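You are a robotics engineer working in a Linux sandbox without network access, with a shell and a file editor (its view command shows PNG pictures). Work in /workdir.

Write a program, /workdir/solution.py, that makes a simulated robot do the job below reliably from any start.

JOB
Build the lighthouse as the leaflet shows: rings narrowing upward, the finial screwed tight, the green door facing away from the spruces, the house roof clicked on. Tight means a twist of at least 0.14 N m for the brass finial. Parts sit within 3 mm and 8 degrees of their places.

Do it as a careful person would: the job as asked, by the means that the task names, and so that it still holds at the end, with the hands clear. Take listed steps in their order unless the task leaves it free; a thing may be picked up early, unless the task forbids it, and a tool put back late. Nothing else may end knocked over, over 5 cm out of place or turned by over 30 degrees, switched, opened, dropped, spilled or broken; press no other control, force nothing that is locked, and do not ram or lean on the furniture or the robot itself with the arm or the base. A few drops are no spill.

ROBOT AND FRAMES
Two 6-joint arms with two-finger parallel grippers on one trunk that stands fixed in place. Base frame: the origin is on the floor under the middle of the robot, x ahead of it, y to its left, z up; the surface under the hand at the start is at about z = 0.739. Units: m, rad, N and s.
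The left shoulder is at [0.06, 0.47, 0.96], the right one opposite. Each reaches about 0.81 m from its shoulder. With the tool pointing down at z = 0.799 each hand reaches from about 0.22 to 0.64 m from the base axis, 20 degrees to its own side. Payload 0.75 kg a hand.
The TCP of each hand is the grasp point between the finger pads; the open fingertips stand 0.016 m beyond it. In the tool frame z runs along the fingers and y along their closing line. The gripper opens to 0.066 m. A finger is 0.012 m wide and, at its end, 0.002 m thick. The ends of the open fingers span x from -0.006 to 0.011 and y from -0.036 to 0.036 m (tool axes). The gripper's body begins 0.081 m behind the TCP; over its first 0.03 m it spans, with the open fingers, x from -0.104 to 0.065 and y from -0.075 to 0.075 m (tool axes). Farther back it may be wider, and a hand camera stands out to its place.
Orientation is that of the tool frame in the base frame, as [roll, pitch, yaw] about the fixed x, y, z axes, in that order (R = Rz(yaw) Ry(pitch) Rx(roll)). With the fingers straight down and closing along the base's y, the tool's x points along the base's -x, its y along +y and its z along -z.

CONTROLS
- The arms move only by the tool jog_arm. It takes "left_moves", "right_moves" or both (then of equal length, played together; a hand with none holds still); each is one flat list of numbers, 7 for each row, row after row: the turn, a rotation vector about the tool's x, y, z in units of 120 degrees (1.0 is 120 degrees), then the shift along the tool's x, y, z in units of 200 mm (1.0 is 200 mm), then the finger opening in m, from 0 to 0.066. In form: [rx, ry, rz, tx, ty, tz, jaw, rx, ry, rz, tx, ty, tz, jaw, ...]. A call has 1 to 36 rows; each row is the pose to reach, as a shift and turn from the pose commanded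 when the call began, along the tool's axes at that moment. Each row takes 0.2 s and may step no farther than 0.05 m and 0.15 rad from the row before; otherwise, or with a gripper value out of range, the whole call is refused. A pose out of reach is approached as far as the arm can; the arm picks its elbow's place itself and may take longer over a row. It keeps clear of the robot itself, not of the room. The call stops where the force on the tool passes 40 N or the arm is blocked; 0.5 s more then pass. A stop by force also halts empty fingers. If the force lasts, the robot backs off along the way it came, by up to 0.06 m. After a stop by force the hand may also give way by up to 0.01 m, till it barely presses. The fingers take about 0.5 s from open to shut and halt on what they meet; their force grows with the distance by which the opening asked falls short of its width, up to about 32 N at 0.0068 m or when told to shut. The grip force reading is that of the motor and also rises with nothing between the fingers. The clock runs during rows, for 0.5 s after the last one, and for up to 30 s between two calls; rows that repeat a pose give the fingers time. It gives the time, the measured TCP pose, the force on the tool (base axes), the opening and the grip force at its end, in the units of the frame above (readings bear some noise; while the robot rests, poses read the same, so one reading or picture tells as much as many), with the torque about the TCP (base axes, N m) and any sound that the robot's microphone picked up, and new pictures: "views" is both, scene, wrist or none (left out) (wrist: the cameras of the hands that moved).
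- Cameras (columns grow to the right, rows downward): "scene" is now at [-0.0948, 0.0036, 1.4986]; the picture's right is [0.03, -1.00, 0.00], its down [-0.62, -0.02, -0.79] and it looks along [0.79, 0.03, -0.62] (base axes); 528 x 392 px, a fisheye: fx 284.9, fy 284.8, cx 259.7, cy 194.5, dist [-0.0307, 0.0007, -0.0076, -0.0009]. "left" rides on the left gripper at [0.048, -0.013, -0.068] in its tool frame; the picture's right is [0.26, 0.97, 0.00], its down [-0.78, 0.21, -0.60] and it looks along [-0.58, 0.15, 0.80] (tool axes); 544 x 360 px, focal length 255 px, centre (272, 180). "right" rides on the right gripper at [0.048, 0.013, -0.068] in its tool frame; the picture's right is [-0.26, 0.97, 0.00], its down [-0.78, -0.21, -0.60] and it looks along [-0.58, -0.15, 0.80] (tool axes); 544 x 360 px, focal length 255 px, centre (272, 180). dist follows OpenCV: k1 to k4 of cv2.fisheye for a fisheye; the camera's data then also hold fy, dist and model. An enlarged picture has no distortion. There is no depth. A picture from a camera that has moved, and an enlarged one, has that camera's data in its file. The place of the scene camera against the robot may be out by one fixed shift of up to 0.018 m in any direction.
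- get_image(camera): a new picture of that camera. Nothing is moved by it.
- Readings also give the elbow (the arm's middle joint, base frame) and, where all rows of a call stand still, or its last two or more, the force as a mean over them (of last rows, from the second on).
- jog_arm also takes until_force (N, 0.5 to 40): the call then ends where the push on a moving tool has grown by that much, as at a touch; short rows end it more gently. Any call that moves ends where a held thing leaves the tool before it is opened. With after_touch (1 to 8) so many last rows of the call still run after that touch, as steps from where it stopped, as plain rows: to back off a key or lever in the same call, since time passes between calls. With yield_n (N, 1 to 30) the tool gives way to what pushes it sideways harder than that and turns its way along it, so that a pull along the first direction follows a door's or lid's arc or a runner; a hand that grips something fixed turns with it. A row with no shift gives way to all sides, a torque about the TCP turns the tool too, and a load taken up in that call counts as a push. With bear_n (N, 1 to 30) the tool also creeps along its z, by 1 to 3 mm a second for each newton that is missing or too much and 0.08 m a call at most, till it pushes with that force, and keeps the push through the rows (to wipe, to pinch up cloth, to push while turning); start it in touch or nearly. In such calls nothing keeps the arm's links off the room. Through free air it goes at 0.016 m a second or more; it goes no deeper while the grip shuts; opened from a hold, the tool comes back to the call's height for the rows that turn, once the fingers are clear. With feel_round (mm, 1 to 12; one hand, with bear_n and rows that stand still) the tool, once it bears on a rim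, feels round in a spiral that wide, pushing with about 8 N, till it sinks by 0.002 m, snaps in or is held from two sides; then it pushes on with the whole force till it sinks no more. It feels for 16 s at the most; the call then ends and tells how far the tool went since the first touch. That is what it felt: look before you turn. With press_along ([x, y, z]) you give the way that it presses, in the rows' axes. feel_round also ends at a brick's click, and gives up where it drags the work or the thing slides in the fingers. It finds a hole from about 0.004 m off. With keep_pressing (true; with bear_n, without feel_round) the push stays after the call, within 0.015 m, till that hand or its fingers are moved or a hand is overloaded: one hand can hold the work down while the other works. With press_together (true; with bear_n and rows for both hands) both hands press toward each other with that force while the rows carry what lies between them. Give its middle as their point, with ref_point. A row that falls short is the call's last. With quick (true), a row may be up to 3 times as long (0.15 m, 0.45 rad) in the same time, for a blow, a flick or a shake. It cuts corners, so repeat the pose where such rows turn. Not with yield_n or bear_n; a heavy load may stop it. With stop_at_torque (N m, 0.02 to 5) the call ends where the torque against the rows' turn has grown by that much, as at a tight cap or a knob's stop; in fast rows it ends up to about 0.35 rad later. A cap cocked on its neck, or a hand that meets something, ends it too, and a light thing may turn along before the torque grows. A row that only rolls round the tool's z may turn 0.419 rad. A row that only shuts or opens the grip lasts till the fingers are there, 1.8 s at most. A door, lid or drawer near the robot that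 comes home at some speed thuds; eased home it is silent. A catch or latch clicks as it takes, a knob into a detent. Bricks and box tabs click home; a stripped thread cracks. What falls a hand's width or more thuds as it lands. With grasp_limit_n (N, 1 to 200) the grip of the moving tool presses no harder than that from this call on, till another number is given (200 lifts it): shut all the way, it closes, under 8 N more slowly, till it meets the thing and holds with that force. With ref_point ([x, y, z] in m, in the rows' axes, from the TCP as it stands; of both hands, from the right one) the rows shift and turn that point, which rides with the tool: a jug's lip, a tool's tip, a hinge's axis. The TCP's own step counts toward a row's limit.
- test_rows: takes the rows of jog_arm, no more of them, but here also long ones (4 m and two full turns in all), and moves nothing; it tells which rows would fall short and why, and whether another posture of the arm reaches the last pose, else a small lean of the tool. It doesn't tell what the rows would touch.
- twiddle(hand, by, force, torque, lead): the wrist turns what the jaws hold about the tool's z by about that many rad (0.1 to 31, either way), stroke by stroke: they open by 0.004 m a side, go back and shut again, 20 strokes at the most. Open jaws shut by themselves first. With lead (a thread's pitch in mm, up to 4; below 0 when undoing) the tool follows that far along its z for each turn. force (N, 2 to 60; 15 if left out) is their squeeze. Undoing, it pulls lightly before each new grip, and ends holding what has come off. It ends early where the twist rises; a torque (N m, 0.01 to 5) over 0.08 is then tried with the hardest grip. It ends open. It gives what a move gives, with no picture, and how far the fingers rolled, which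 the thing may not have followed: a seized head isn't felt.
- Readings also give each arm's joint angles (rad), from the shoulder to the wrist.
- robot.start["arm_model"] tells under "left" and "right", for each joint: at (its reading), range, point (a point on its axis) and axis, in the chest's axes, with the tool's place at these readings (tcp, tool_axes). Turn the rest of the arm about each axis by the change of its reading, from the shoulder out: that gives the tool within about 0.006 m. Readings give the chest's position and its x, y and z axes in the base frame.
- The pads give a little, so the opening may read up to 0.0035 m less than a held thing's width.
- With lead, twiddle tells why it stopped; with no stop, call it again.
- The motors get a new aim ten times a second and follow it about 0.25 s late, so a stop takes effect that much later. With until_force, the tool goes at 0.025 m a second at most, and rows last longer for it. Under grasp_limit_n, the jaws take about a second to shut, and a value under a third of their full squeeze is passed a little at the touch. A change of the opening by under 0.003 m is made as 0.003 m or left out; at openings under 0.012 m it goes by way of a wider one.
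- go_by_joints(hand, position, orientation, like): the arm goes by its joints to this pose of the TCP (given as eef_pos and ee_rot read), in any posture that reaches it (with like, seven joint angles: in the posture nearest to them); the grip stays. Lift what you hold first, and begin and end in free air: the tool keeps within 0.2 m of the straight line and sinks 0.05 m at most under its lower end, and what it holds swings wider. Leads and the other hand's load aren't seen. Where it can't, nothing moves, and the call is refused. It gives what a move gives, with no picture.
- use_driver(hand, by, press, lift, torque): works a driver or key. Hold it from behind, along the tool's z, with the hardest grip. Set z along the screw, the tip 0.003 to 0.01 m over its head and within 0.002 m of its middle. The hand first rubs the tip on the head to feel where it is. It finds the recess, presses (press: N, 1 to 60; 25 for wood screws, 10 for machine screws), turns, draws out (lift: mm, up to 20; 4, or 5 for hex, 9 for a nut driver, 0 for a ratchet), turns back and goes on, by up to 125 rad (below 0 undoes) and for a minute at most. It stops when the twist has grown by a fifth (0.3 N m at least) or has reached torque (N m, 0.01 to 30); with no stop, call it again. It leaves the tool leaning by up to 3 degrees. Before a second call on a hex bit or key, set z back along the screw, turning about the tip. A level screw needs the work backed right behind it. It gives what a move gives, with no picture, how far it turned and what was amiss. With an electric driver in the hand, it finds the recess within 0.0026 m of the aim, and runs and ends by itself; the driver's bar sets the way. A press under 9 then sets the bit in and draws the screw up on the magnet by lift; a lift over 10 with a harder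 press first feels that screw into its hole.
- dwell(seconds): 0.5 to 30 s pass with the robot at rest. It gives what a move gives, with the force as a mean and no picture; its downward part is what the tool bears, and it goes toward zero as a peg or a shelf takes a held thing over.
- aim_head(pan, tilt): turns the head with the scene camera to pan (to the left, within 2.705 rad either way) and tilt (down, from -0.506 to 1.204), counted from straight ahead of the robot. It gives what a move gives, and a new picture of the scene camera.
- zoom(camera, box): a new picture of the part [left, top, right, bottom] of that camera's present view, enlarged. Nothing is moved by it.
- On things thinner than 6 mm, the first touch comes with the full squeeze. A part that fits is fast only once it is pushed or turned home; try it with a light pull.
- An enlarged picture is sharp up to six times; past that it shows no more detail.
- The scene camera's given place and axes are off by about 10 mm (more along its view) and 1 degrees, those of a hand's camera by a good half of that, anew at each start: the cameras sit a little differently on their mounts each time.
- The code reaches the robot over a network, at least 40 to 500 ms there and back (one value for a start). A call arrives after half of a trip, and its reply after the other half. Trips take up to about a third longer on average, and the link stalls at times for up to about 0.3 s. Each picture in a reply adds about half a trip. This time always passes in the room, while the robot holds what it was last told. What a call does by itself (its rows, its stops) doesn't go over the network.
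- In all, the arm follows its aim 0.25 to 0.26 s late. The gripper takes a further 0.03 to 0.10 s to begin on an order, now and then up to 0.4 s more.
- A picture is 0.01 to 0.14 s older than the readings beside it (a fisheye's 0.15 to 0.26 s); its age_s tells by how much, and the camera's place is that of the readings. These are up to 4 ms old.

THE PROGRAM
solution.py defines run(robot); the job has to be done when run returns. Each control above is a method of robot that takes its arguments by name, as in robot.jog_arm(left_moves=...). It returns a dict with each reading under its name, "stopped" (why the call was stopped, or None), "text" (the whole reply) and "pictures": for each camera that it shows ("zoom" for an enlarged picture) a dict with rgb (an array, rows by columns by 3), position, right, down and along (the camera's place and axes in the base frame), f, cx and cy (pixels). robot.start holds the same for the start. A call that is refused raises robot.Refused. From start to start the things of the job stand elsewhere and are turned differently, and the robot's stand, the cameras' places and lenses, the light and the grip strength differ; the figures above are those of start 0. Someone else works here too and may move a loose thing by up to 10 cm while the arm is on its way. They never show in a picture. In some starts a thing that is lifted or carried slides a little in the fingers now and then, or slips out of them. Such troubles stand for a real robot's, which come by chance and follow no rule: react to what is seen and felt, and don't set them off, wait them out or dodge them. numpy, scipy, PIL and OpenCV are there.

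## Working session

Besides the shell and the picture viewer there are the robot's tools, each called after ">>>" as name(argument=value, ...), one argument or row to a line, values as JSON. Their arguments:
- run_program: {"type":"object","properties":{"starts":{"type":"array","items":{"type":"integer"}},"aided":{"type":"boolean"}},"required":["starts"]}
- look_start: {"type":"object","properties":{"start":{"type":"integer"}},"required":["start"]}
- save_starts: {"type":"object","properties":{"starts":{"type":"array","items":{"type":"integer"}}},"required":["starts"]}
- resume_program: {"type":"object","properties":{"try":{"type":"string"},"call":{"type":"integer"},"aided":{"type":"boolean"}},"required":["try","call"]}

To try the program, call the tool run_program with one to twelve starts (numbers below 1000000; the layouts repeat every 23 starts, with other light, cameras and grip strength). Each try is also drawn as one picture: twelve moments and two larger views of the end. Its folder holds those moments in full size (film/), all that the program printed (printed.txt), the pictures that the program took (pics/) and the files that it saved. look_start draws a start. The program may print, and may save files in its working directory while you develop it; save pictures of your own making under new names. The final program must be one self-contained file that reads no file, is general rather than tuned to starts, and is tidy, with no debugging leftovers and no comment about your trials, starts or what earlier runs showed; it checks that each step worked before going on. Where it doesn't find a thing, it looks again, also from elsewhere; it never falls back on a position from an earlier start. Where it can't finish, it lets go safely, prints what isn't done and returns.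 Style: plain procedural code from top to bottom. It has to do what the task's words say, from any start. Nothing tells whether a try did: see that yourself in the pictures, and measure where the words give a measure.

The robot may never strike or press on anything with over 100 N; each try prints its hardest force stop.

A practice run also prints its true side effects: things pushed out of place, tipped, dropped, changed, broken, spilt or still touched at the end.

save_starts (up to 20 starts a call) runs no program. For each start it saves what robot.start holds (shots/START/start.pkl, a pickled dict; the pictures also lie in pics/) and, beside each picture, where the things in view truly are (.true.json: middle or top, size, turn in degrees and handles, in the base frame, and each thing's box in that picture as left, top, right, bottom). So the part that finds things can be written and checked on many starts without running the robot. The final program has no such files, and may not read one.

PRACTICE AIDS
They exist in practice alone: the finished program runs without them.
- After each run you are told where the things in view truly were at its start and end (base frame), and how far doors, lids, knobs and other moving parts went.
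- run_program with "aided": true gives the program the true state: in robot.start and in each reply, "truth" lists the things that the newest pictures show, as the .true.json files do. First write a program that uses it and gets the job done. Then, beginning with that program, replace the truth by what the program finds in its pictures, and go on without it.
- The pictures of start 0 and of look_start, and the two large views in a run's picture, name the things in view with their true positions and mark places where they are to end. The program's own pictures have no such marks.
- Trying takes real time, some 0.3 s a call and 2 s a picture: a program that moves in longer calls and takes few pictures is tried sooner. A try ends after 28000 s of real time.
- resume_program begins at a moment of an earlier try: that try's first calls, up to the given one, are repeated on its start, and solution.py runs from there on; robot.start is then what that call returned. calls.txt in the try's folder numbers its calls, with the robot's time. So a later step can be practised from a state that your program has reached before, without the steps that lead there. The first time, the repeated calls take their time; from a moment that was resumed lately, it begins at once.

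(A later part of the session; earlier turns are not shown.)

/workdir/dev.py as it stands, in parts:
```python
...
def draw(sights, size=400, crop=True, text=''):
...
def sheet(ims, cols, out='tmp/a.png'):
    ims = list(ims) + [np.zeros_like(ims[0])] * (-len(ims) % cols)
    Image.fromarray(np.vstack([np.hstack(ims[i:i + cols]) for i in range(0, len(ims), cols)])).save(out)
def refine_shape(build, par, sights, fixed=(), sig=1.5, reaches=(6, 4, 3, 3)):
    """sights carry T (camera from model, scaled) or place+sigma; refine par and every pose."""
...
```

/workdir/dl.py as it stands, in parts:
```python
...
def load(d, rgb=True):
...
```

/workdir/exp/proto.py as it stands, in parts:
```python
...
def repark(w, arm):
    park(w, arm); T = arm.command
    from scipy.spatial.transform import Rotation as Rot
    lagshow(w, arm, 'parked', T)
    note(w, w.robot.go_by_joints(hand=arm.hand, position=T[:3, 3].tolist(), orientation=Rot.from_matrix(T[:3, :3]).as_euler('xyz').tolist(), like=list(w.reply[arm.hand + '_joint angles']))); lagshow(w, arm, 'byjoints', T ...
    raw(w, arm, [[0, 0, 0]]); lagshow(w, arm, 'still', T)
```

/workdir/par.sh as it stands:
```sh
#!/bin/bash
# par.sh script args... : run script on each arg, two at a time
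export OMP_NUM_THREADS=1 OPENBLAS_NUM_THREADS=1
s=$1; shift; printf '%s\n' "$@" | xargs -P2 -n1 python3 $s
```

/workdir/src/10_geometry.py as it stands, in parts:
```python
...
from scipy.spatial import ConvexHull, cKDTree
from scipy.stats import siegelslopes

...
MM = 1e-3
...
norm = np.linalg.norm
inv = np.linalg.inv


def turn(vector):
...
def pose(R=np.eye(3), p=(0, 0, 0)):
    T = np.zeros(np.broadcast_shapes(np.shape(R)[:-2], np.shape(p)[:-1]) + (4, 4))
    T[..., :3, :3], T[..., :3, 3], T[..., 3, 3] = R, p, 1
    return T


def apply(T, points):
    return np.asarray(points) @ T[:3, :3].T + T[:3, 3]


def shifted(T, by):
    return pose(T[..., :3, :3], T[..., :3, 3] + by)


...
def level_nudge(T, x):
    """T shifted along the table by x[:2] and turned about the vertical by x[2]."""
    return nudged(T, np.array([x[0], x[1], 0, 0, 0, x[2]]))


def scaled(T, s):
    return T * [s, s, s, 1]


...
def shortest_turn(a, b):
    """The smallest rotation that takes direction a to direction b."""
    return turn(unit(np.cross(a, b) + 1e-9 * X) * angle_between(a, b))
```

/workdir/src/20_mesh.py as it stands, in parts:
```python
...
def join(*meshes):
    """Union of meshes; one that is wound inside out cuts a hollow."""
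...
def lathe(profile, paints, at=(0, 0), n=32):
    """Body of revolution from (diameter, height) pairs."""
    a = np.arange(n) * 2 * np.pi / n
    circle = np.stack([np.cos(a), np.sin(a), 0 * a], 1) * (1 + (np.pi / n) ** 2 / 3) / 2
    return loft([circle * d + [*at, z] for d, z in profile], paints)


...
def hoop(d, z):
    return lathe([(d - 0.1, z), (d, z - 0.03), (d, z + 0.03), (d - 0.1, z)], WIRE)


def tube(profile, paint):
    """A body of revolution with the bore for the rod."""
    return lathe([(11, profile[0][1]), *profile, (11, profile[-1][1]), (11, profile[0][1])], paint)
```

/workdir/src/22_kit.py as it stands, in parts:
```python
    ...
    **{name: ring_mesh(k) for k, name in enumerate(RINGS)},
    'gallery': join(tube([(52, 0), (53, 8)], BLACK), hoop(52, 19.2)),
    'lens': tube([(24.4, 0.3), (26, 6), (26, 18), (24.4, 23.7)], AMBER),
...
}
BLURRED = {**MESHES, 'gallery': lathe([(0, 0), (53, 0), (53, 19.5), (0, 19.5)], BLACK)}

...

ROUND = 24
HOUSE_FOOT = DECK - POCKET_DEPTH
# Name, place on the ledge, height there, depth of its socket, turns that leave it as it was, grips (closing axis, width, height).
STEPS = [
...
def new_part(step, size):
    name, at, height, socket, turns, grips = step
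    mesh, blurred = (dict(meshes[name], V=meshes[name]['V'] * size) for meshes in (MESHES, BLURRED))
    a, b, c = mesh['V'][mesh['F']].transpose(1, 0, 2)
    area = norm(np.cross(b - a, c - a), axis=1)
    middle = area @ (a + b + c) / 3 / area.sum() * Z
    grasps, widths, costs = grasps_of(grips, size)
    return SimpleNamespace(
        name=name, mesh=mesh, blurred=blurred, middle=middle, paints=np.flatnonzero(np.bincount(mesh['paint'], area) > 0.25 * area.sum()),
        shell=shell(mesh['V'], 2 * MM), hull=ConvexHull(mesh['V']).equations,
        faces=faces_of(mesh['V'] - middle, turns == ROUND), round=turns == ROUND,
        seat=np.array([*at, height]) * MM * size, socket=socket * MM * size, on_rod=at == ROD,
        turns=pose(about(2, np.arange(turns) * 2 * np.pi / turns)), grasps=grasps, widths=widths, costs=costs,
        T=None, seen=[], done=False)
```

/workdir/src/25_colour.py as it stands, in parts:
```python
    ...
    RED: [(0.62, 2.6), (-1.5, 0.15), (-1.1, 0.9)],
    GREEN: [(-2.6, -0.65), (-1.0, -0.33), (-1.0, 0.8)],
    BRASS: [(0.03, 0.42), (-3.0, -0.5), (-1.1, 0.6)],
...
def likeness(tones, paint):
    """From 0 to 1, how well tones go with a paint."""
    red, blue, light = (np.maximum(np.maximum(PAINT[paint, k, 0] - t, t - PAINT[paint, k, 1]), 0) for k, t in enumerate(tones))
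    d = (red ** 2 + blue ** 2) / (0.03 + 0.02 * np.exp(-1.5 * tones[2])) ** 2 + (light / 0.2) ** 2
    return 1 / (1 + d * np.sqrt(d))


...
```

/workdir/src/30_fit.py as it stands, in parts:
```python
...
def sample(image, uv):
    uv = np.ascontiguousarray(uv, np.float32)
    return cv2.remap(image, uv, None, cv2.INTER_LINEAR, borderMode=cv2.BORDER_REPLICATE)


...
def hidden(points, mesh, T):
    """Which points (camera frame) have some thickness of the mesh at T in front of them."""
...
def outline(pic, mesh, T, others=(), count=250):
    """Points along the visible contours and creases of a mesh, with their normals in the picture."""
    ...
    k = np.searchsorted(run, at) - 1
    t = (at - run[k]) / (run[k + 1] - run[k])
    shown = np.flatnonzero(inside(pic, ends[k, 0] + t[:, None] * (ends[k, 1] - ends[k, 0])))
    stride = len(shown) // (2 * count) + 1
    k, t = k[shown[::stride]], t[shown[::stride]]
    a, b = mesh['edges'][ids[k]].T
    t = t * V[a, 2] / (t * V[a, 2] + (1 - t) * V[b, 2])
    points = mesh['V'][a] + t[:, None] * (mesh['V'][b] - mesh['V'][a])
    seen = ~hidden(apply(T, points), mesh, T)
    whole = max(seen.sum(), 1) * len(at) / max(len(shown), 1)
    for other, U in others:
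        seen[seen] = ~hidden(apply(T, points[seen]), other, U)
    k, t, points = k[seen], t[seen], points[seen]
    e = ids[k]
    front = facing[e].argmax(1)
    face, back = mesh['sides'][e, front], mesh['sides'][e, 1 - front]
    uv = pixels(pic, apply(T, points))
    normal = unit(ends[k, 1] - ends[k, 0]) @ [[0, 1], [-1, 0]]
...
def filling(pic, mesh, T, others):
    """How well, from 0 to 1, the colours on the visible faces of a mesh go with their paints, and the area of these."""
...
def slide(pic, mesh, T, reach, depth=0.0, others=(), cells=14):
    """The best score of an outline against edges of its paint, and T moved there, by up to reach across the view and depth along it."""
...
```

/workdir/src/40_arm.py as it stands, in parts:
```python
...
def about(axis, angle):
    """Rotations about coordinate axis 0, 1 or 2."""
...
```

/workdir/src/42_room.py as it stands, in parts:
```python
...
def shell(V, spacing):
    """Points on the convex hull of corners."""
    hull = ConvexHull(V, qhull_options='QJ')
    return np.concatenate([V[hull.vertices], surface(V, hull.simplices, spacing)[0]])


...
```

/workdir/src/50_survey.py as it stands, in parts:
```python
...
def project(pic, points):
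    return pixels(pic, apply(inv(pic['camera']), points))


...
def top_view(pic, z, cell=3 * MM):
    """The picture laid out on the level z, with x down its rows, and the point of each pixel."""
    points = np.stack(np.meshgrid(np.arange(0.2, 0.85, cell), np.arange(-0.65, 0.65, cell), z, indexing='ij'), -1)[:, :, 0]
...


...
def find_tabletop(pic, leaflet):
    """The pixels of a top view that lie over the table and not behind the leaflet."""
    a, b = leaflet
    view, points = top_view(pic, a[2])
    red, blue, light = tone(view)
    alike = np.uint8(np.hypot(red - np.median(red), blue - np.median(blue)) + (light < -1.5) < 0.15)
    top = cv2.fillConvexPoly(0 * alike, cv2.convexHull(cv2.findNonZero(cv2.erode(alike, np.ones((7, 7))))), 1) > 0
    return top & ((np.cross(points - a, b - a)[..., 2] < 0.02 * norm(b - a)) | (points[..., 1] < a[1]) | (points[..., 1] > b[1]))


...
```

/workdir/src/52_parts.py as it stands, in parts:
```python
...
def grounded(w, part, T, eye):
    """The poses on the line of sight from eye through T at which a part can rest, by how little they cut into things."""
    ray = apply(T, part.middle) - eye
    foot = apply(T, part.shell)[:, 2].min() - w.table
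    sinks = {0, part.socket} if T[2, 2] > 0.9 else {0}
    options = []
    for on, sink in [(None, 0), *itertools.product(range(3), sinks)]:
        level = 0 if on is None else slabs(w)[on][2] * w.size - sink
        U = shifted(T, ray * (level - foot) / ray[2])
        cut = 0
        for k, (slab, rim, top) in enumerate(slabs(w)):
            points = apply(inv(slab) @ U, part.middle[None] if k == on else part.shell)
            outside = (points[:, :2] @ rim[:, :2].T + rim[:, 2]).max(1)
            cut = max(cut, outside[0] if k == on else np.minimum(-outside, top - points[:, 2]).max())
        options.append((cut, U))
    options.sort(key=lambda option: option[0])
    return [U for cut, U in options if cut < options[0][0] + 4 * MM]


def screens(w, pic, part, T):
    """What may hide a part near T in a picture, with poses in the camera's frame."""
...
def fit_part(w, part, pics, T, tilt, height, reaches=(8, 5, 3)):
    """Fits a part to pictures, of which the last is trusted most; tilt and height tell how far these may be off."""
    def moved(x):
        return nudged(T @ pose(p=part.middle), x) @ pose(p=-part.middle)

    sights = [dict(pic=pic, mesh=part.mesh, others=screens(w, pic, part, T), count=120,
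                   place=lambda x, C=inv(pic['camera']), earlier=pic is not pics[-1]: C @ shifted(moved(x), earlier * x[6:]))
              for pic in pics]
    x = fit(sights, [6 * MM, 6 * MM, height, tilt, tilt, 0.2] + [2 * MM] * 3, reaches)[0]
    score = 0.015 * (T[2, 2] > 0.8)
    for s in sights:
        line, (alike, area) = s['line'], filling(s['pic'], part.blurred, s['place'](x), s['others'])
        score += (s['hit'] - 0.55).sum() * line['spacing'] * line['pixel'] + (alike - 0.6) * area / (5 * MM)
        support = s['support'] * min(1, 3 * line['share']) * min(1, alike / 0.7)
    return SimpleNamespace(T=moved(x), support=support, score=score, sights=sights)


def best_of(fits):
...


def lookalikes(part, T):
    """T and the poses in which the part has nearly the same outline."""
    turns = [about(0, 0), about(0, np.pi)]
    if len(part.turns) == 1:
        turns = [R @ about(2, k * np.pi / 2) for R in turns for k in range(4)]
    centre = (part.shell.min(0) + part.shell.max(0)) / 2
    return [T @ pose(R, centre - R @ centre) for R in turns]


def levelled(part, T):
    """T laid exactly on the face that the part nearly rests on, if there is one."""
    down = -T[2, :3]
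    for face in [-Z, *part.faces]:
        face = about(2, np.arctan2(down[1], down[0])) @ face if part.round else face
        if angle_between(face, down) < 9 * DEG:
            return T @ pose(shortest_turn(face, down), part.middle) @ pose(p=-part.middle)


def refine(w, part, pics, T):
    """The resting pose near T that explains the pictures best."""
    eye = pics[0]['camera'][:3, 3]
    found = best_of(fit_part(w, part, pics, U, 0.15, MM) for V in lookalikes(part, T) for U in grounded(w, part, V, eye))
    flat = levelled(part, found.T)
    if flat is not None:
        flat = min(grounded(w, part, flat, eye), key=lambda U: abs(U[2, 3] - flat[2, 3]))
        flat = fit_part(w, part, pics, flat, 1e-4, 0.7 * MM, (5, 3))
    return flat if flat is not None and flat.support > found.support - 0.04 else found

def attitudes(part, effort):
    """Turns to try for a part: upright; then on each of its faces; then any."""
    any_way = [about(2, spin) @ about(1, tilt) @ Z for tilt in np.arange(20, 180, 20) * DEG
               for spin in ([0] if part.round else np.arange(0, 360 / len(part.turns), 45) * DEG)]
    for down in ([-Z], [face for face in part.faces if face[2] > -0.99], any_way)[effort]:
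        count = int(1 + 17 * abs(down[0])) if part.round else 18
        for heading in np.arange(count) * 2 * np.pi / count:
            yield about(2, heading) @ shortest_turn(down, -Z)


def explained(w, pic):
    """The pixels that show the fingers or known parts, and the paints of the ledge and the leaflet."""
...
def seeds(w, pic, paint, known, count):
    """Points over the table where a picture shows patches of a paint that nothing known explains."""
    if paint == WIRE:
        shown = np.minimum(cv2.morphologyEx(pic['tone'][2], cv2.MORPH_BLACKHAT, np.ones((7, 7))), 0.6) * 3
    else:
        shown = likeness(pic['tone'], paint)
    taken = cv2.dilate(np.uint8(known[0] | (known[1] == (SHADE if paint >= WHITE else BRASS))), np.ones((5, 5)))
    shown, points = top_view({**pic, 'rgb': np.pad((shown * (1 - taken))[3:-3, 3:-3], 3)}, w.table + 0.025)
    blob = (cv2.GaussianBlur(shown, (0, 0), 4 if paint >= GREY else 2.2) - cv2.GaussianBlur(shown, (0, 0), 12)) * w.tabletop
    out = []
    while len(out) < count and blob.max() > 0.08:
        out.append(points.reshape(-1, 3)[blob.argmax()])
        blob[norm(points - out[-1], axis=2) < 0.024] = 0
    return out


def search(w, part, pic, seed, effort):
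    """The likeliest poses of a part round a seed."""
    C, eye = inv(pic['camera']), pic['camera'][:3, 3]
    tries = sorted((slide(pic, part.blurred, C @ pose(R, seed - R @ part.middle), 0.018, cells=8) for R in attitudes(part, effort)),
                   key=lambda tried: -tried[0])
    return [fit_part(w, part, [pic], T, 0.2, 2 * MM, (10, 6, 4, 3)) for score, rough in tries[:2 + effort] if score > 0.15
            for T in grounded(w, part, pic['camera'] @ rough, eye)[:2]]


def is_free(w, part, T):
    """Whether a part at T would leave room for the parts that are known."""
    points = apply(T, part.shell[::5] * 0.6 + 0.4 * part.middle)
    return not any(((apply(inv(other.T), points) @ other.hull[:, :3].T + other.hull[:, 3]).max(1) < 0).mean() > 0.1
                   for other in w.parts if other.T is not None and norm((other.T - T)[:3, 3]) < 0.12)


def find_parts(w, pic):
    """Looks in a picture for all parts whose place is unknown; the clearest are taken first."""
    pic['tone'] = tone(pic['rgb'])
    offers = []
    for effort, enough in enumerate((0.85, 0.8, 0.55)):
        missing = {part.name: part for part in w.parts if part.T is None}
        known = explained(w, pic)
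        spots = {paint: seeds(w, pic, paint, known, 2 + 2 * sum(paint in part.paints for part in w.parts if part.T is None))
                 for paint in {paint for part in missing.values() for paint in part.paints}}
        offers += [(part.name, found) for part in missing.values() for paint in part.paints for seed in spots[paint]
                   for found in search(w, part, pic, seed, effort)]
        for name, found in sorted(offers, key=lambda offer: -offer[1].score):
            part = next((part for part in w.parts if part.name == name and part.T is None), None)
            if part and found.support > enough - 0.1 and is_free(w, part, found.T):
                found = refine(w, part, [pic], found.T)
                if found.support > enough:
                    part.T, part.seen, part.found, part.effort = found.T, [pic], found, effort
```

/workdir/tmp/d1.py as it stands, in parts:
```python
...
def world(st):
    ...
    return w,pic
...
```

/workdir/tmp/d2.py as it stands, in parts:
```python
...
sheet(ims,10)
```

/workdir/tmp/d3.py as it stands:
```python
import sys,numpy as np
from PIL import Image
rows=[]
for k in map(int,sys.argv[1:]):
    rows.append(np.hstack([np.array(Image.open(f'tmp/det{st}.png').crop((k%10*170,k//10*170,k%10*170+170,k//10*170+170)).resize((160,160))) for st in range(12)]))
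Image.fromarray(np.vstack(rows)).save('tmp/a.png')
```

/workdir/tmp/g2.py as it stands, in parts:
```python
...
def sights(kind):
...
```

View /workdir/tmp/a.png

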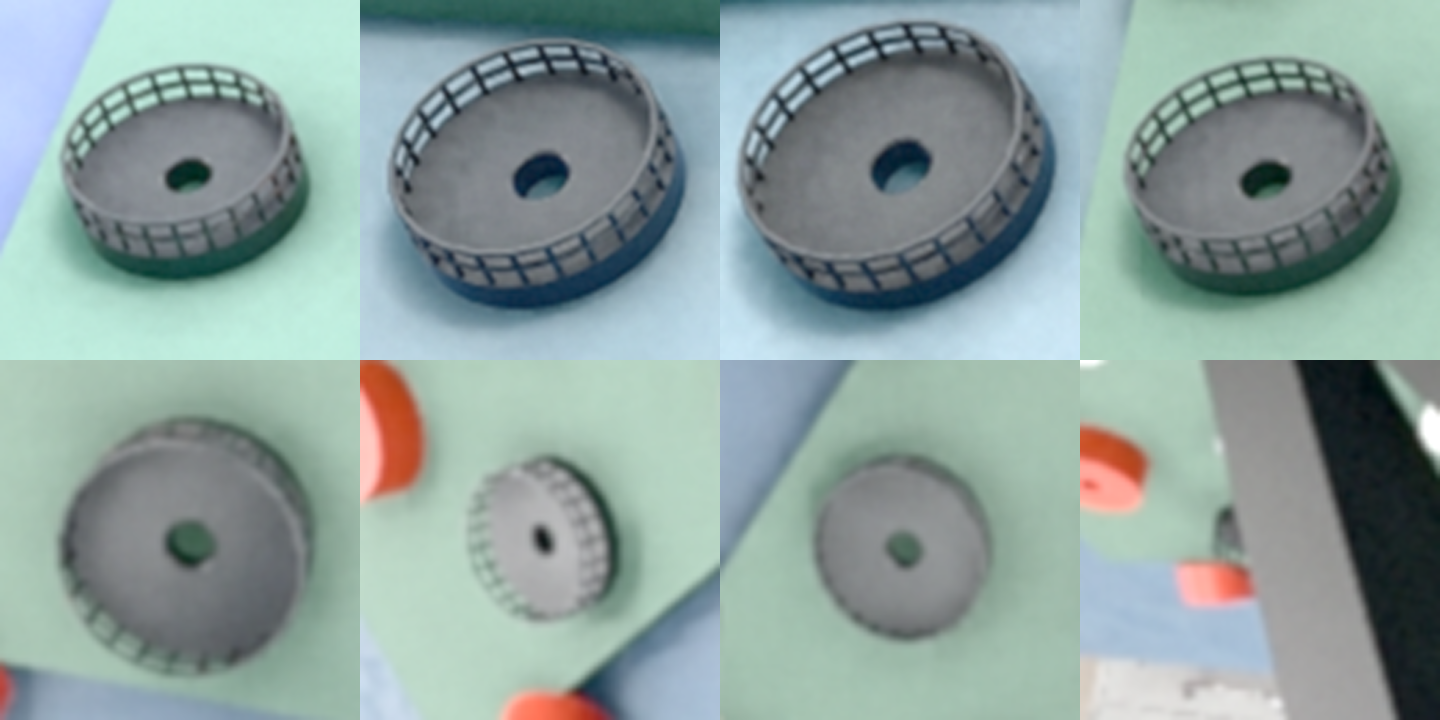

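```bash
cd /workdir && python3 - <<'E'
s=open('src/22_kit.py').read()
s=s.replace("tube([(52, 0), (53, 8)], BLACK)","tube([(52, 0), (53, 8)], [BLACK, DARK] * 2)").replace("(0, 19.5)], BLACK)}","(0, 19.5)], [BLACK, DARK, BLACK])}")
open('src/22_kit.py','w').write(s)
s=open('src/30_fit.py').read()
s=s.replace("""    seen = ~hidden(apply(T, points), mesh, T)
""","""    wire = mesh['paint'][mesh['sides'][ids[k], 0]] == WIRE  # a wire has two contours, and does not show before its own part
    seen = ~hidden(apply(T, points) * (1 + wire[:, None]), mesh, T) & ~(wire & (np.arange(len(k)) % 2 > 0))
""")
open('src/30_fit.py','w').write(s)
s=open('src/50_survey.py').read()
s=s.replace("view, points = top_view(pic, a[2])","view, points = top_view(pic, a[2] + 0.025)")
open('src/50_survey.py','w').write(s)
E
./par.sh tmp/d1.py {0..11}; python3 tmp/d3.py 15; cp tmp/a.png tmp/b.png;  python3 tmp/d2.py 0 7; cp tmp/a.png tmp/c.png;  python3 tmp/d2.py 9 5; python3 -c "
import cv2,numpy as np
a,b,c=[cv2.imread(f'tmp/{k}.png') for k in 'abc']; cv2.imwrite('tmp/a.png',np.vstack([b[:,:1700],np.hstack([c[:,:850],a[:,:850]])]))"
```

```text
33 s 0 gallery e1 s0.86 tilt 180 [-6. -4. -1.] true tilt 0
36 s 1 gallery e1 s0.83 tilt 180 [-7. -5. -1.] true tilt 0
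48 s 2 gallery e2 s0.70 tilt 0 [ 3.  2. -1.] true tilt 0
48 s 3 
13 s 4 gallery e1 s0.83 tilt 180 [-8. -5. -1.] true tilt 0
21 s 6 
36 s 5 large white ring e0 s0.97 tilt 0 [ 5.  2. -1.] true tilt 0 | gallery e2 s0.74 tilt 0 [ 4.  2. -1.] true tilt 0
16 s 8 house e0 s0.90 tilt 0 [ 3. -2. -5.] true tilt 0 | gallery e1 s0.84 tilt 180 [-7. -4. -1.] true tilt 0
38 s 7 gallery e2 s0.71 tilt 0 [ 1.  1. -1.] true tilt 0
39 s 10 gallery e2 s0.70 tilt 0 [ 3.  2. -0.] true tilt 0
69 s 9 house e2 s0.56 tilt 159 [-125.  133.   31.] true tilt 90 | gallery e2 s0.72 tilt 179 [-7. -5. -0.] true tilt 0
14 s 11 
chimney 4 [[0.353, -0.35], [0.755, -0.644], [0.728, -0.641], [0.701, -0.638]]
house 7 [[0.611, -0.155], [0.455, -0.038], [0.461, -0.065], [0.56, 0.103]]
```

View /workdir/tmp/a.png

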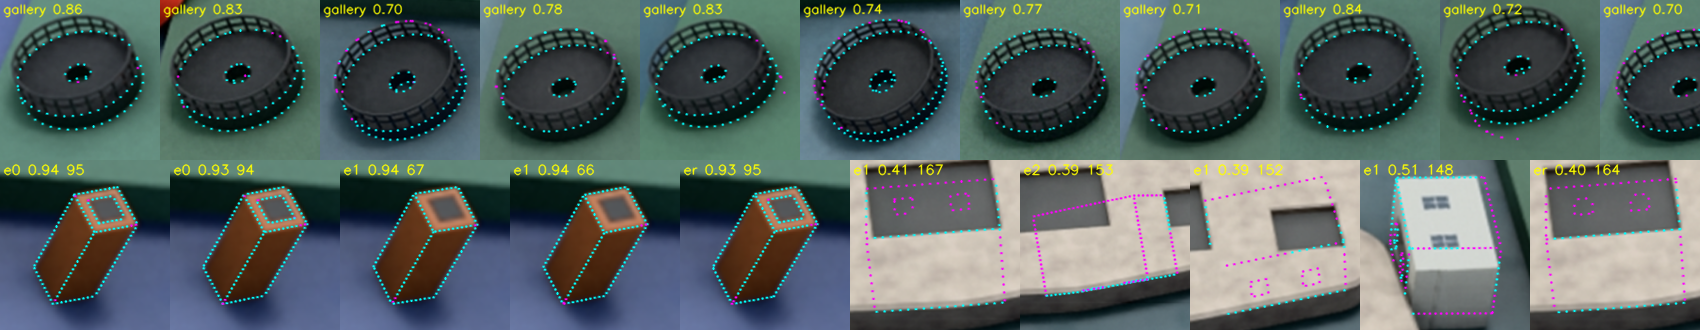

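```bash
cd /workdir && python3 - <<'E'
s=open('src/52_parts.py').read()
s=s.replace("filling(s['pic'], part.blurred,","filling(s['pic'], part.mesh,").replace("(alike - 0.6) * area / (5 * MM)","(alike - 0.9) * area / (5 * MM)")
s=s.replace("count = int(1 + 17 * abs(down[0])) if part.round else 18","count = int(1 + 19 * abs(down[0])) if part.round else (24, 24, 16)[effort]")
s=s.replace("for score, rough in tries[:2 + effort] if score > 0.15","for score, rough in tries[:2 + 2 * effort] if score > 0.2")
s=s.replace("""    tries = sorted((slide(pic, part.blurred, C @ pose(R, seed - R @ part.middle), 0.018, cells=8) for R""","""    others = screens(w, pic, part, pose(p=seed))
    others = [other for other in others if hidden(apply(C, seed + 0.02 * np.array([X, -X, Y, -Y])), *other).any()]
    tries = sorted((slide(pic, part.blurred, C @ pose(R, seed - R @ part.middle), 0.018, 0, others, 8) for R""")
open('src/52_parts.py','w').write(s)
E
./par.sh tmp/d1.py {0..11};  python3 tmp/d2.py 9 5 15
```

```text
35 s 0 gallery e1 s0.86 tilt 180 [-6. -4. -1.] true tilt 0
37 s 1 gallery e1 s0.83 tilt 180 [-7. -5. -1.] true tilt 0
45 s 2 spruce e2 s0.71 tilt 69  | gallery e2 s0.70 tilt 0 [ 3.  2. -1.] true tilt 0
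45 s 3 
13 s 4 gallery e1 s0.84 tilt 180 [-8. -5. -1.] true tilt 0
36 s 5 large white ring e0 s0.97 tilt 0 [ 5.  2. -1.] true tilt 0 | gallery e2 s0.73 tilt 0 [ 4.  2. -1.] true tilt 0
28 s 6 chimney e2 s0.60 tilt 7 [ 17. -10. -17.] true tilt 0
18 s 8 house e0 s0.90 tilt 0 [ 3. -2. -5.] true tilt 0 | gallery e1 s0.85 tilt 180 [-7. -4. -1.] true tilt 0
38 s 7 
38 s 10 
67 s 9 house e2 s0.56 tilt 159 [-125.  133.   31.] true tilt 90
15 s 11 
house 7 [[0.611, -0.155], [0.455, -0.038], [0.461, -0.065], [0.56, 0.103]]
gallery 9 [[0.521, 0.37], [0.542, -0.164], [0.41, -0.314], [0.518, -0.167]]
gallery 13 [[0.515, 0.37], [0.536, 0.382], [0.503, 0.349], [0.491, 0.37]]
```

```bash
cd /workdir && python3 - <<'E'
s=open('src/52_parts.py').read()
s=s.replace("""    sinks = {0, part.socket} if T[2, 2] > 0.9 else {0}
""","""    sinks = {0, part.socket} if T[2, 2] > 0.9 and part.name in PEGGED else {0}
""")
s=s.replace("""    centre = (part.shell.min(0) + part.shell.max(0)) / 2
    return [T @ pose(R, centre - R @ centre) for R in turns]""","""    return [T @ pose(R, part.middle - R @ part.middle) for R in turns]""")
open('src/52_parts.py','w').write(s)
s=open('src/22_kit.py').read()
s=s.replace("ROUND = 24\n","ROUND = 24\nPEGGED = ('bell post', 'spruce', 'roof')\n")
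open('src/22_kit.py','w').write(s)
E
cat > tmp/d7.py <<'E'
exec(open('tmp/d1.py').read().split("if __name__")[0])
w,pic=world(9); p=w.parts[5]; seed=np.array([.611,-.155,w.table+.025]); C=inv(pic['camera']); print([t for t in w.truth if 'house' in t['name']],w.table)
others=screens(w,pic,p,pose(p=seed))
tries = sorted((slide(pic, p.blurred, C @ pose(R, seed - R @ p.middle), 0.018, 0, others, 8) for R in attitudes(p, 1)),key=lambda tried: -tried[0]); ims=[];im2=[]
for sc,T in tries[:10]:
    ims.append(draw([dict(pic=pic,line=outline(pic,p.mesh,T,others))],170,text=f'{sc:.2f}'))
    f=best_of(fit_part(w,p,[pic],U,.2,2*MM,(10,6,4,3)) for U in grounded(w,p,pic['camera']@T,pic['camera'][:3,3])); im2.append(draw(f.sights,170,text=f'{f.support:.2f} {f.score*1e3:.0f}'))
sheet(ims+im2,10)
E
python3 tmp/d7.py
```

```text
[{'name': 'keeper house', 'centre': [0.58, -0.148, 0.757], 'size': [0.055, 0.039, 0.035], 'yaw': -176.0, 'tilt': 90, 'foot_top_z': [0.738, 0.777]}] 0.738
```

View /workdir/tmp/a.png

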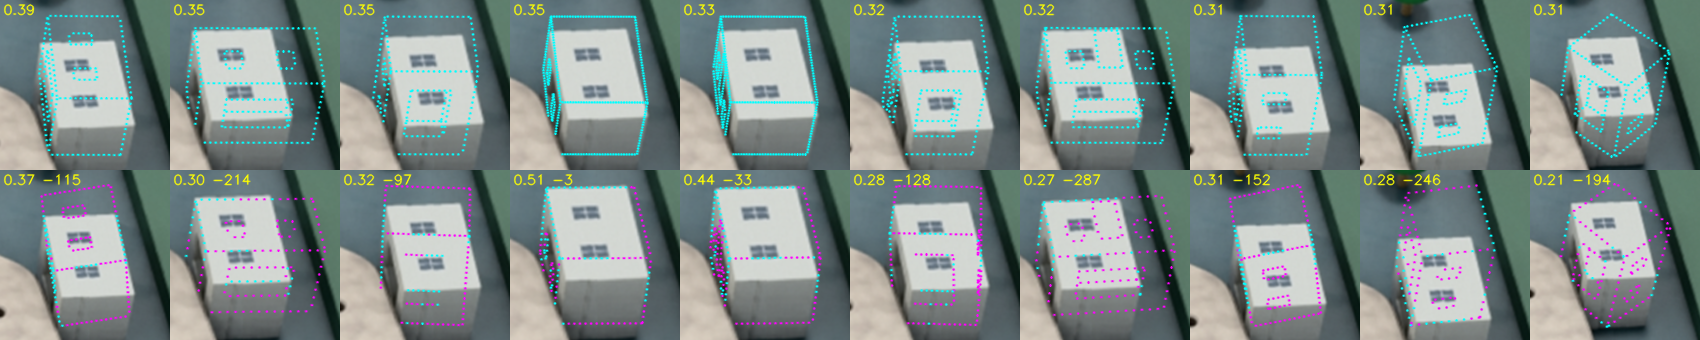

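```bash
cd /workdir && python3 - <<'E'
s=open('src/52_parts.py').read()
s=s.replace("0.018, 0, others, 8) for R","0.01 + part.radius / 2, 0, others, 9)\n                    for R")
s=s.replace("for R in attitudes(part, effort)),\n                   key=","for R in attitudes(part, effort)), key=")
s=s.replace("""        shown = likeness(pic['tone'], paint)
""","""        shown = likeness(pic['tone'], paint) * (1 - (known[1] == STONE) * likeness(pic['tone'], STONE))
""")
s=s.replace("4 if paint >= GREY else 2.2) - cv2.GaussianBlur(shown, (0, 0), 12))","4 if paint >= WHITE else 2.2) - cv2.GaussianBlur(shown, (0, 0), 16))")
s=s.replace("""            if part and found.support > enough - 0.1 and""","""            if part and found.support > enough - 0.1 and found.score > 0 and""")
s=s.replace("enumerate((0.85, 0.8, 0.55))","enumerate((0.8, 0.75, 0.55))")
open('src/52_parts.py','w').write(s)
s=open('src/22_kit.py').read()
s=s.replace("middle=middle, paints","middle=middle, radius=norm(mesh['V'] - middle, axis=1).max(),\n        paints")
s=s.replace("np.bincount(mesh['paint'], area) > 0.25 * area.sum())","np.bincount(mesh['paint'], area * (mesh['paint'] != DARK)) > 0.25 * area.sum())")
open('src/22_kit.py','w').write(s)
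E
./par.sh tmp/d1.py {0..11}; python3 tmp/d3.py 1 2 3 6 19
```

```text
13 s 0 
20 s 1 
22 s 2 gallery e2 s0.71 tilt 0 [ 3.  2. -1.] true tilt 0
12 s 4 spruce e2 s0.62 tilt 16 
44 s 3 
17 s 5 large white ring e0 s0.97 tilt 0 [ 5.  2. -1.] true tilt 0
14 s 7 
21 s 6 chimney e2 s0.59 tilt 3 [-0. -0.  1.] true tilt 0 | gallery e0 s0.84 tilt 180 [-12.  -4.  -0.] true tilt 0
11 s 8 gallery e0 s0.85 tilt 180 [-7. -4. -1.] true tilt 0
11 s 10 gallery e0 s0.85 tilt 180 [-6. -4. -0.] true tilt 0
27 s 9 house e2 s0.58 tilt 180 [ 5. -0. -2.] true tilt 90 | gallery e0 s0.82 tilt 180 [-6. -5. -1.] true tilt 0
13 s 11 gallery e0 s0.84 tilt 179 [-9. -3. -1.] true tilt 0
```

View /workdir/tmp/a.png

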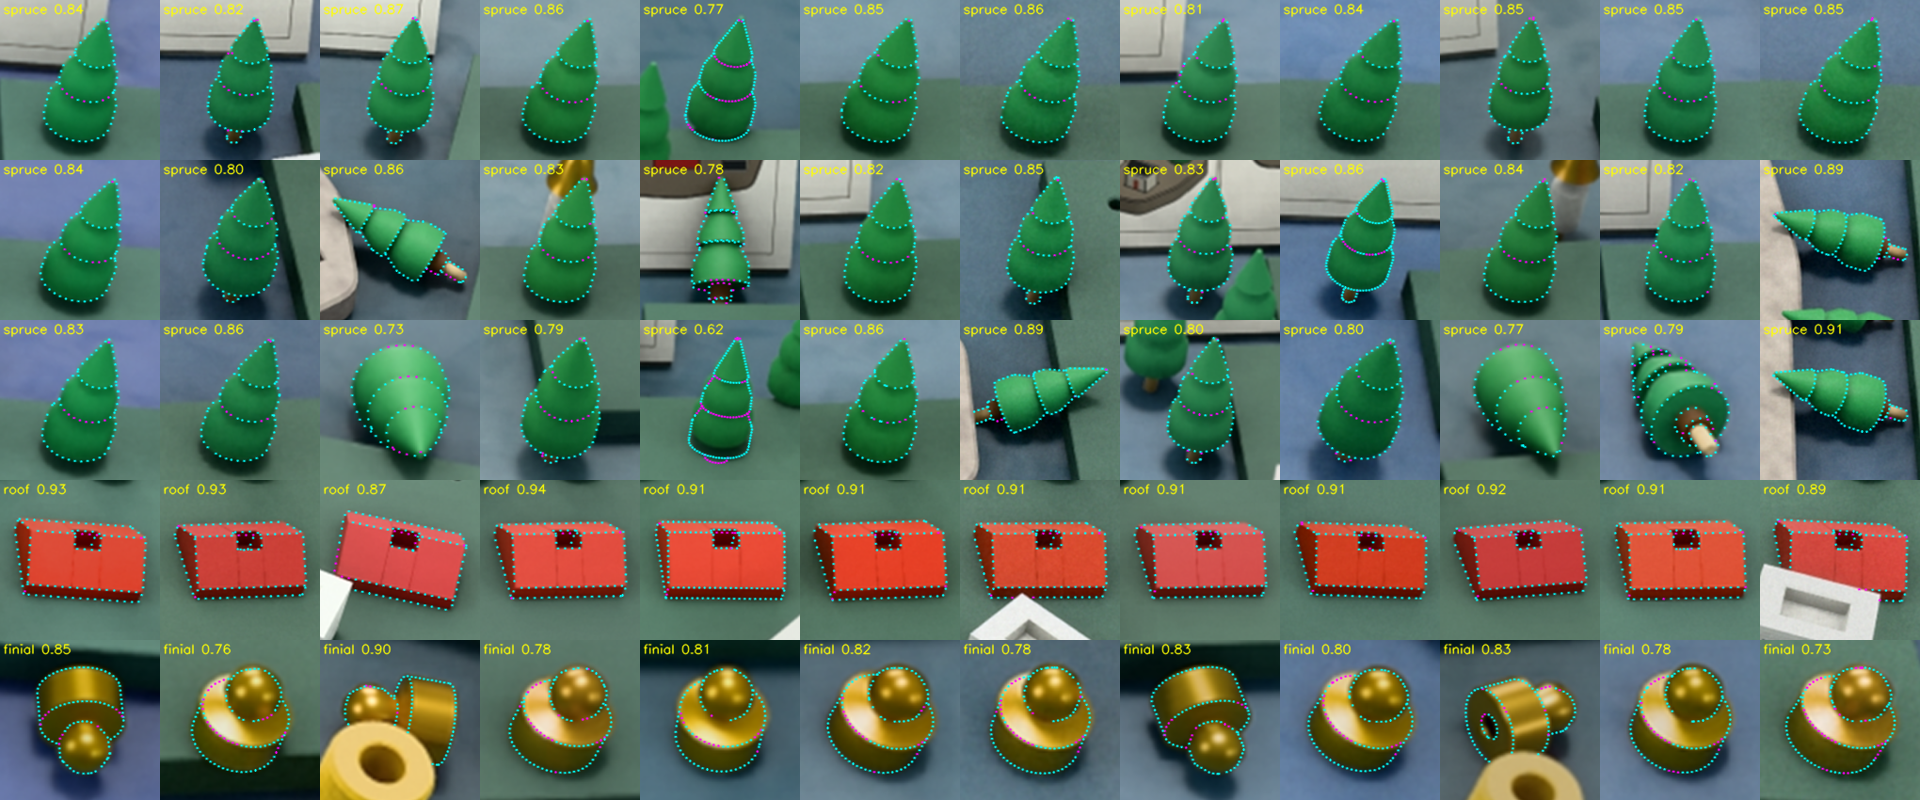

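```bash
cd /workdir && cat > tmp/d8.py <<'E'
exec(open('tmp/d1.py').read().split("if __name__")[0])
S=[]
for st in range(12):
    w,pic=world(st); t=[t for t in w.truth if 'gallery' in t['name']]
    if not t: continue
    g=w.parts[15]; f=fit_part(w,g,[pic],pose(p=[*t[0]['centre'][:2],t[0]['foot_top_z'][0]]),1e-4,1e-5,(6,4,3)); s=f.sights[0]; wire=s['line']['inner']==WIRE
    print(st,round(s['hit'][wire].mean(),2),round(s['hit'][~wire].mean(),2),wire.sum(),len(wire),np.array(t[0]['size'])/w.size*1e3,end=' | ')
    S.append(dict(pic=pic,sigma=[.003,.003,1e-5],place=lambda x,T=scaled(f.T,w.size),C=inv(pic['camera']):C@level_nudge(T,x)))
def build(p): return join(lathe([(p['b'],0),(p['d0'],0),(p['d1'],p['h']),(p['b'],p['h']),(p['b'],0)],[BLACK,DARK]*2),hoop(p['dh'],p['zh']))
print(); refine_shape(build,dict(b=11,d0=52,d1=53,h=8,dh=52,zh=19.2),S)
E
python3 tmp/d8.py; python3 tmp/d2.py 4 3; cp tmp/a.png tmp/c.png;  python3 tmp/d2.py 6 7; python3 -c "
import cv2,numpy as np
a,c=[cv2.imread(f'tmp/{k}.png') for k in 'ac']; cv2.imwrite('tmp/a.png',np.hstack([c[:,:850],a[:,:850]]))"
```

```text
0 0.38 0.86 22 88 [52.97 52.97 20.13] | 1 0.51 0.85 21 91 [52.59 52.59 19.99] | 2 0.33 0.83 27 107 [53.34 53.34 19.49] | 3 0.45 0.86 23 95 [53.27 53.27 20.1 ] | 4 0.34 0.86 22 90 [52.97 52.97 19.46] | 5 0.41 0.82 26 114 [52.56 52.56 20.22] | 6 0.3 0.87 22 74 [52.97 52.97 19.36] | 7 0.36 0.84 22 94 [53.04 53.04 20.16] | 8 0.44 0.86 21 87 [52.94 52.94 19.45] | 9 0.42 0.85 23 97 [53.15 53.15 19.42] | 10 0.38 0.86 23 94 [52.72 52.72 20.03] | 11 0.5 0.83 24 97 [53.02 53.02 20.01] | 
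b=10.61 d0=52.29 d1=53.05 h=8.45 dh=46.49 zh=20.57 | support [0.86 0.88 0.89 0.9 ]
spruce 1 [[0.641, -0.179], [0.665, -0.182], [0.617, -0.176], [0.41, 0.352]]
chimney 4 [[0.461, -0.359], [0.302, -0.608], [0.581, -0.605], [0.659, -0.596]]
```

View /workdir/tmp/a.png

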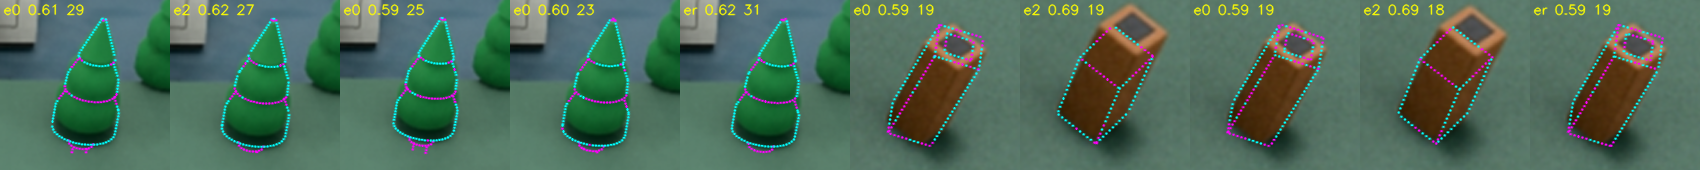

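```bash
cd /workdir && python3 - <<'E'
s=open('src/52_parts.py').read()
s=s.replace("rough, eye)[:2]]","rough, eye)]").replace("tries[:2 + 2 * effort]","tries[:4 + effort]")
s=s.replace("""        for heading in np.arange(count) * 2 * np.pi / count:
""","""        for heading in np.arange(count if effort or part.round else count // len(part.turns)) * 2 * np.pi / count:
""")
i=s.index("    turns = [about(0, 0), about(0, np.pi)]"); j=s.index("    return [T @ pose(R, part.middle - R")
s=s[:i]+"    turns = CUBE_TURNS if len(part.turns) == 1 else [about(0, 0), about(0, np.pi)]\n"+s[j:]
open('src/52_parts.py','w').write(s)
s=open('src/22_kit.py').read()
s=s.replace("hoop(52, 19.2)","hoop(52, 17.8)")
open('src/22_kit.py','w').write(s)
s=open('src/10_geometry.py').read()
s=s.replace("from scipy.stats","from scipy.spatial.transform import Rotation\nfrom scipy.stats").replace("inv = np.linalg.inv\n","inv = np.linalg.inv\nCUBE_TURNS = Rotation.create_group('O').as_matrix()\n")
open('src/10_geometry.py','w').write(s)
E
./par.sh tmp/d1.py {0..11}
```

```text
16 s 0 
23 s 1 
22 s 2 
13 s 4 spruce e2 s0.62 tilt 16 
45 s 3 
16 s 5 large white ring e0 s0.97 tilt 0 [ 5.  2. -1.] true tilt 0
17 s 6 
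16 s 7 
12 s 8 gallery e0 s0.85 tilt 180 [-6. -4. -1.] true tilt 0
14 s 10 
29 s 9 house e2 s0.68 tilt 90 [0. 1. 1.] true tilt 90
16 s 11 
```

```bash
cd /workdir && python3 - <<'E'
s=open('src/52_parts.py').read()
s=s.replace("score = 0.015 * (T[2, 2] > 0.8)","score = 0.8 * part.radius * (T[2, 2] > 0.8)")
i=s.index("def levelled"); j=s.index("def attitudes")
s=s[:i]+'''def levelled(part, T):
    """T turned onto the nearest face of the part."""
    down = -T[2, :3]
    faces = np.array([-Z, *part.faces]) @ about(2, part.round * np.arctan2(down[1], down[0])).T
    return T @ pose(shortest_turn(faces[np.argmax(faces @ down)], down), part.middle) @ pose(p=-part.middle)


def refine(w, part, pics, T):
    """The resting pose near T that explains the pictures best; flat on a face, unless it clearly leans."""
    eye = pics[0]['camera'][:3, 3]
    free = best_of(fit_part(w, part, pics, U, 0.15, MM) for V in lookalikes(part, T) for U in grounded(w, part, V, eye))
    flat = best_of(fit_part(w, part, pics, U, 1e-4, 0.7 * MM, reaches) for U in grounded(w, part, levelled(part, free.T), eye)
                   for reaches in ((5, 3), (14, 8, 5, 3)))
    return flat if flat.support > free.support - 0.04 and flat.score > 0.8 * free.score else free


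'''+s[j:]
open('src/52_parts.py','w').write(s)
E
./par.sh tmp/d1.py {0..11}
```

```text
16 s 0 
23 s 1 
22 s 2 
14 s 4 spruce e2 s0.63 tilt 0 
47 s 3 
16 s 5 large white ring e0 s0.97 tilt 0 [ 5.  2. -1.] true tilt 0
19 s 6 
17 s 7 
14 s 8 
14 s 10 
33 s 9 spruce e2 s0.57 tilt 0  | house e2 s0.68 tilt 90 [0. 1. 1.] true tilt 90
15 s 11 
```

```bash
cd /workdir && cat > tmp/d9.py <<'E'
exec(open('tmp/d1.py').read().split("if __name__")[0])
ims=[]
for st in (4,9):
    w,pic=world(st); Ts=pickle.load(open(f'tmp/det{st}.pkl','rb'))
    for p,T in zip(w.parts,Ts): p.T=T
    p=w.parts[3]; eye=pic['camera'][:3,3]
    for U in grounded(w,p,p.T,eye):
        f=fit_part(w,p,[pic],U,1e-4,MM,(14,8,5,3)); print(st,apply(inv(w.mats[1]),f.T[:3,3])*1e3,f.support,f.score); ims.append(draw(f.sights,250))
sheet(ims,6)
E
python3 tmp/d9.py
```

```text
4 [83.43 38.48 18.65] 0.5669454587404338 0.03984122496037181
4 [97.78 35.01  6.57] 0.595488507192793 0.051412365437848745
9 [90.1  39.23 16.45] 0.7826427104754942 0.07771220288915835
9 [101.73  33.6    5.86] 0.8103263887535851 0.07576943425952916
```

View /workdir/tmp/a.png

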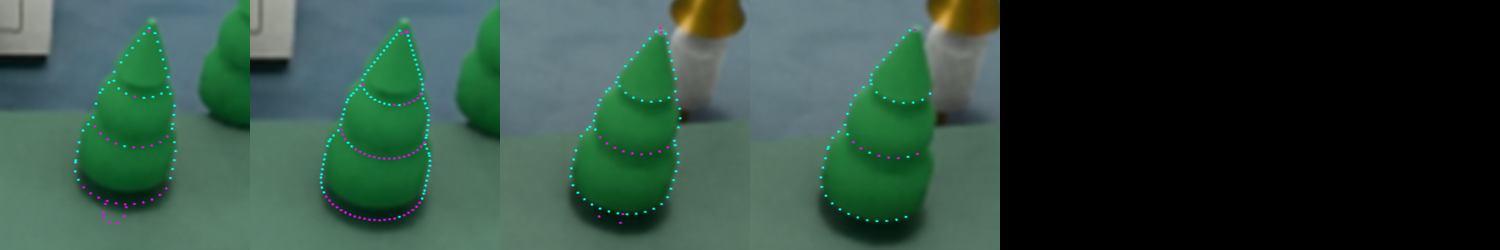

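```bash
cd /workdir && python3 - <<'E'
s=open('src/52_parts.py').read()
s=s.replace('''def refine(w, part, pics, T):''','''def slid(w, part, pic, T):
    """T moved a little along the table, to where it goes best with a picture."""
    U = pic['camera'] @ slide(pic, part.mesh, inv(pic['camera']) @ T, 7 * MM, 0, screens(w, pic, part, T), 8)[1]
    ray = U[:3, 3] - pic['camera'][:3, 3]
    return shifted(U, ray * (T - U)[2, 3] / ray[2])


def refine(w, part, pics, T):''')
i=s.index("    free = best_of("); j=s.index("    return flat if flat.support")
s=s[:i]+'''    free = best_of(fit_part(w, part, pics, V, 0.15, MM) for U in grounded(w, part, T, eye) for V in (U, slid(w, part, pics[-1], U)))
    free = best_of(fit_part(w, part, pics, V, 0.15, MM) for U in lookalikes(part, free.T) for V in grounded(w, part, U, eye))
    flat = best_of(fit_part(w, part, pics, V, 1e-4, 0.7 * MM) for U in grounded(w, part, levelled(part, free.T), eye)
                   for V in (U, slid(w, part, pics[-1], U)))
'''+s[j:]
open('src/52_parts.py','w').write(s)
s=open('src/25_colour.py').read()
s=s.replace("(-1.0, -0.33), (-1.0, 0.8)]","(-1.0, -0.38), (-0.8, 0.8)]")
open('src/25_colour.py','w').write(s)
E
cat >> tmp/d9.py <<'E'
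s=f.sights[0]; T=inv(pic['camera'])@f.T
print(len(s['line']['uv']),len(outline(pic,p.mesh,T,[],120)['uv']),[len(outline(pic,p.mesh,T,[o],120)['uv']) for o in s['others']])
for a in np.arange(0,.26,.03): print(len(outline(pic,p.mesh,T@pose(about(2,a)),[],1200)['uv']),end=' ')
E
python3 tmp/d9.py
```

```text
4 [89.89 37.02 16.24] 0.7356468445405934 0.06768255729302615
4 [101.87  34.08   5.2 ] 0.7997229534830461 0.08210606482682212
9 [90.28 39.13 16.48] 0.7656631088618117 0.07265994307961826
9 [101.77  33.74   5.69] 0.8199930524390909 0.08036152516415859
52 79 [79, 79, 72, 79, 64]
156 155 154 153 154 155 155 155 154 
```

```bash
cd /workdir && python3 - <<'E'
s=open('src/52_parts.py').read()
i=s.index("def is_free"); j=s.index("def find_parts")
s=s[:i]+'''def is_new(pic, known, part, T):
    """Whether a fair share of a part at T lies outside the pixels that are known."""
    return sample(np.float32(known[0]), project(pic, apply(T, part.shell[None] * 0.8 + 0.2 * part.middle))).mean() < 0.6


'''+s[j:]
s=s.replace("is_free(w, part, found.T):","is_new(pic, known, part, found.T):").replace("""                if found.support > enough:
                    part.T, part.seen, part.found, part.effort = found.T, [pic], found, effort
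""","""                if found.support > enough and is_new(pic, known, part, found.T):
                    part.T, part.seen, part.found, part.effort = found.T, [pic], found, effort
                    known = explained(w, pic)
""")
open('src/52_parts.py','w').write(s)
s=open('src/22_kit.py').read()
s=s.replace(" hull=ConvexHull(mesh['V']).equations,\n       ","")
open('src/22_kit.py','w').write(s)
E
./par.sh tmp/d1.py {0..11}
```

```text
19 s 0 
25 s 1 gallery e0 s0.85 tilt 180 [-6. -5. -2.] true tilt 0
24 s 2 
15 s 4 
48 s 3 
16 s 5 large white ring e0 s0.97 tilt 0 [ 5.  2. -1.] true tilt 0
19 s 6 
20 s 7 
17 s 8 
15 s 10 
34 s 9 house e2 s0.67 tilt 90 [0. 1. 1.] true tilt 90
17 s 11 
```

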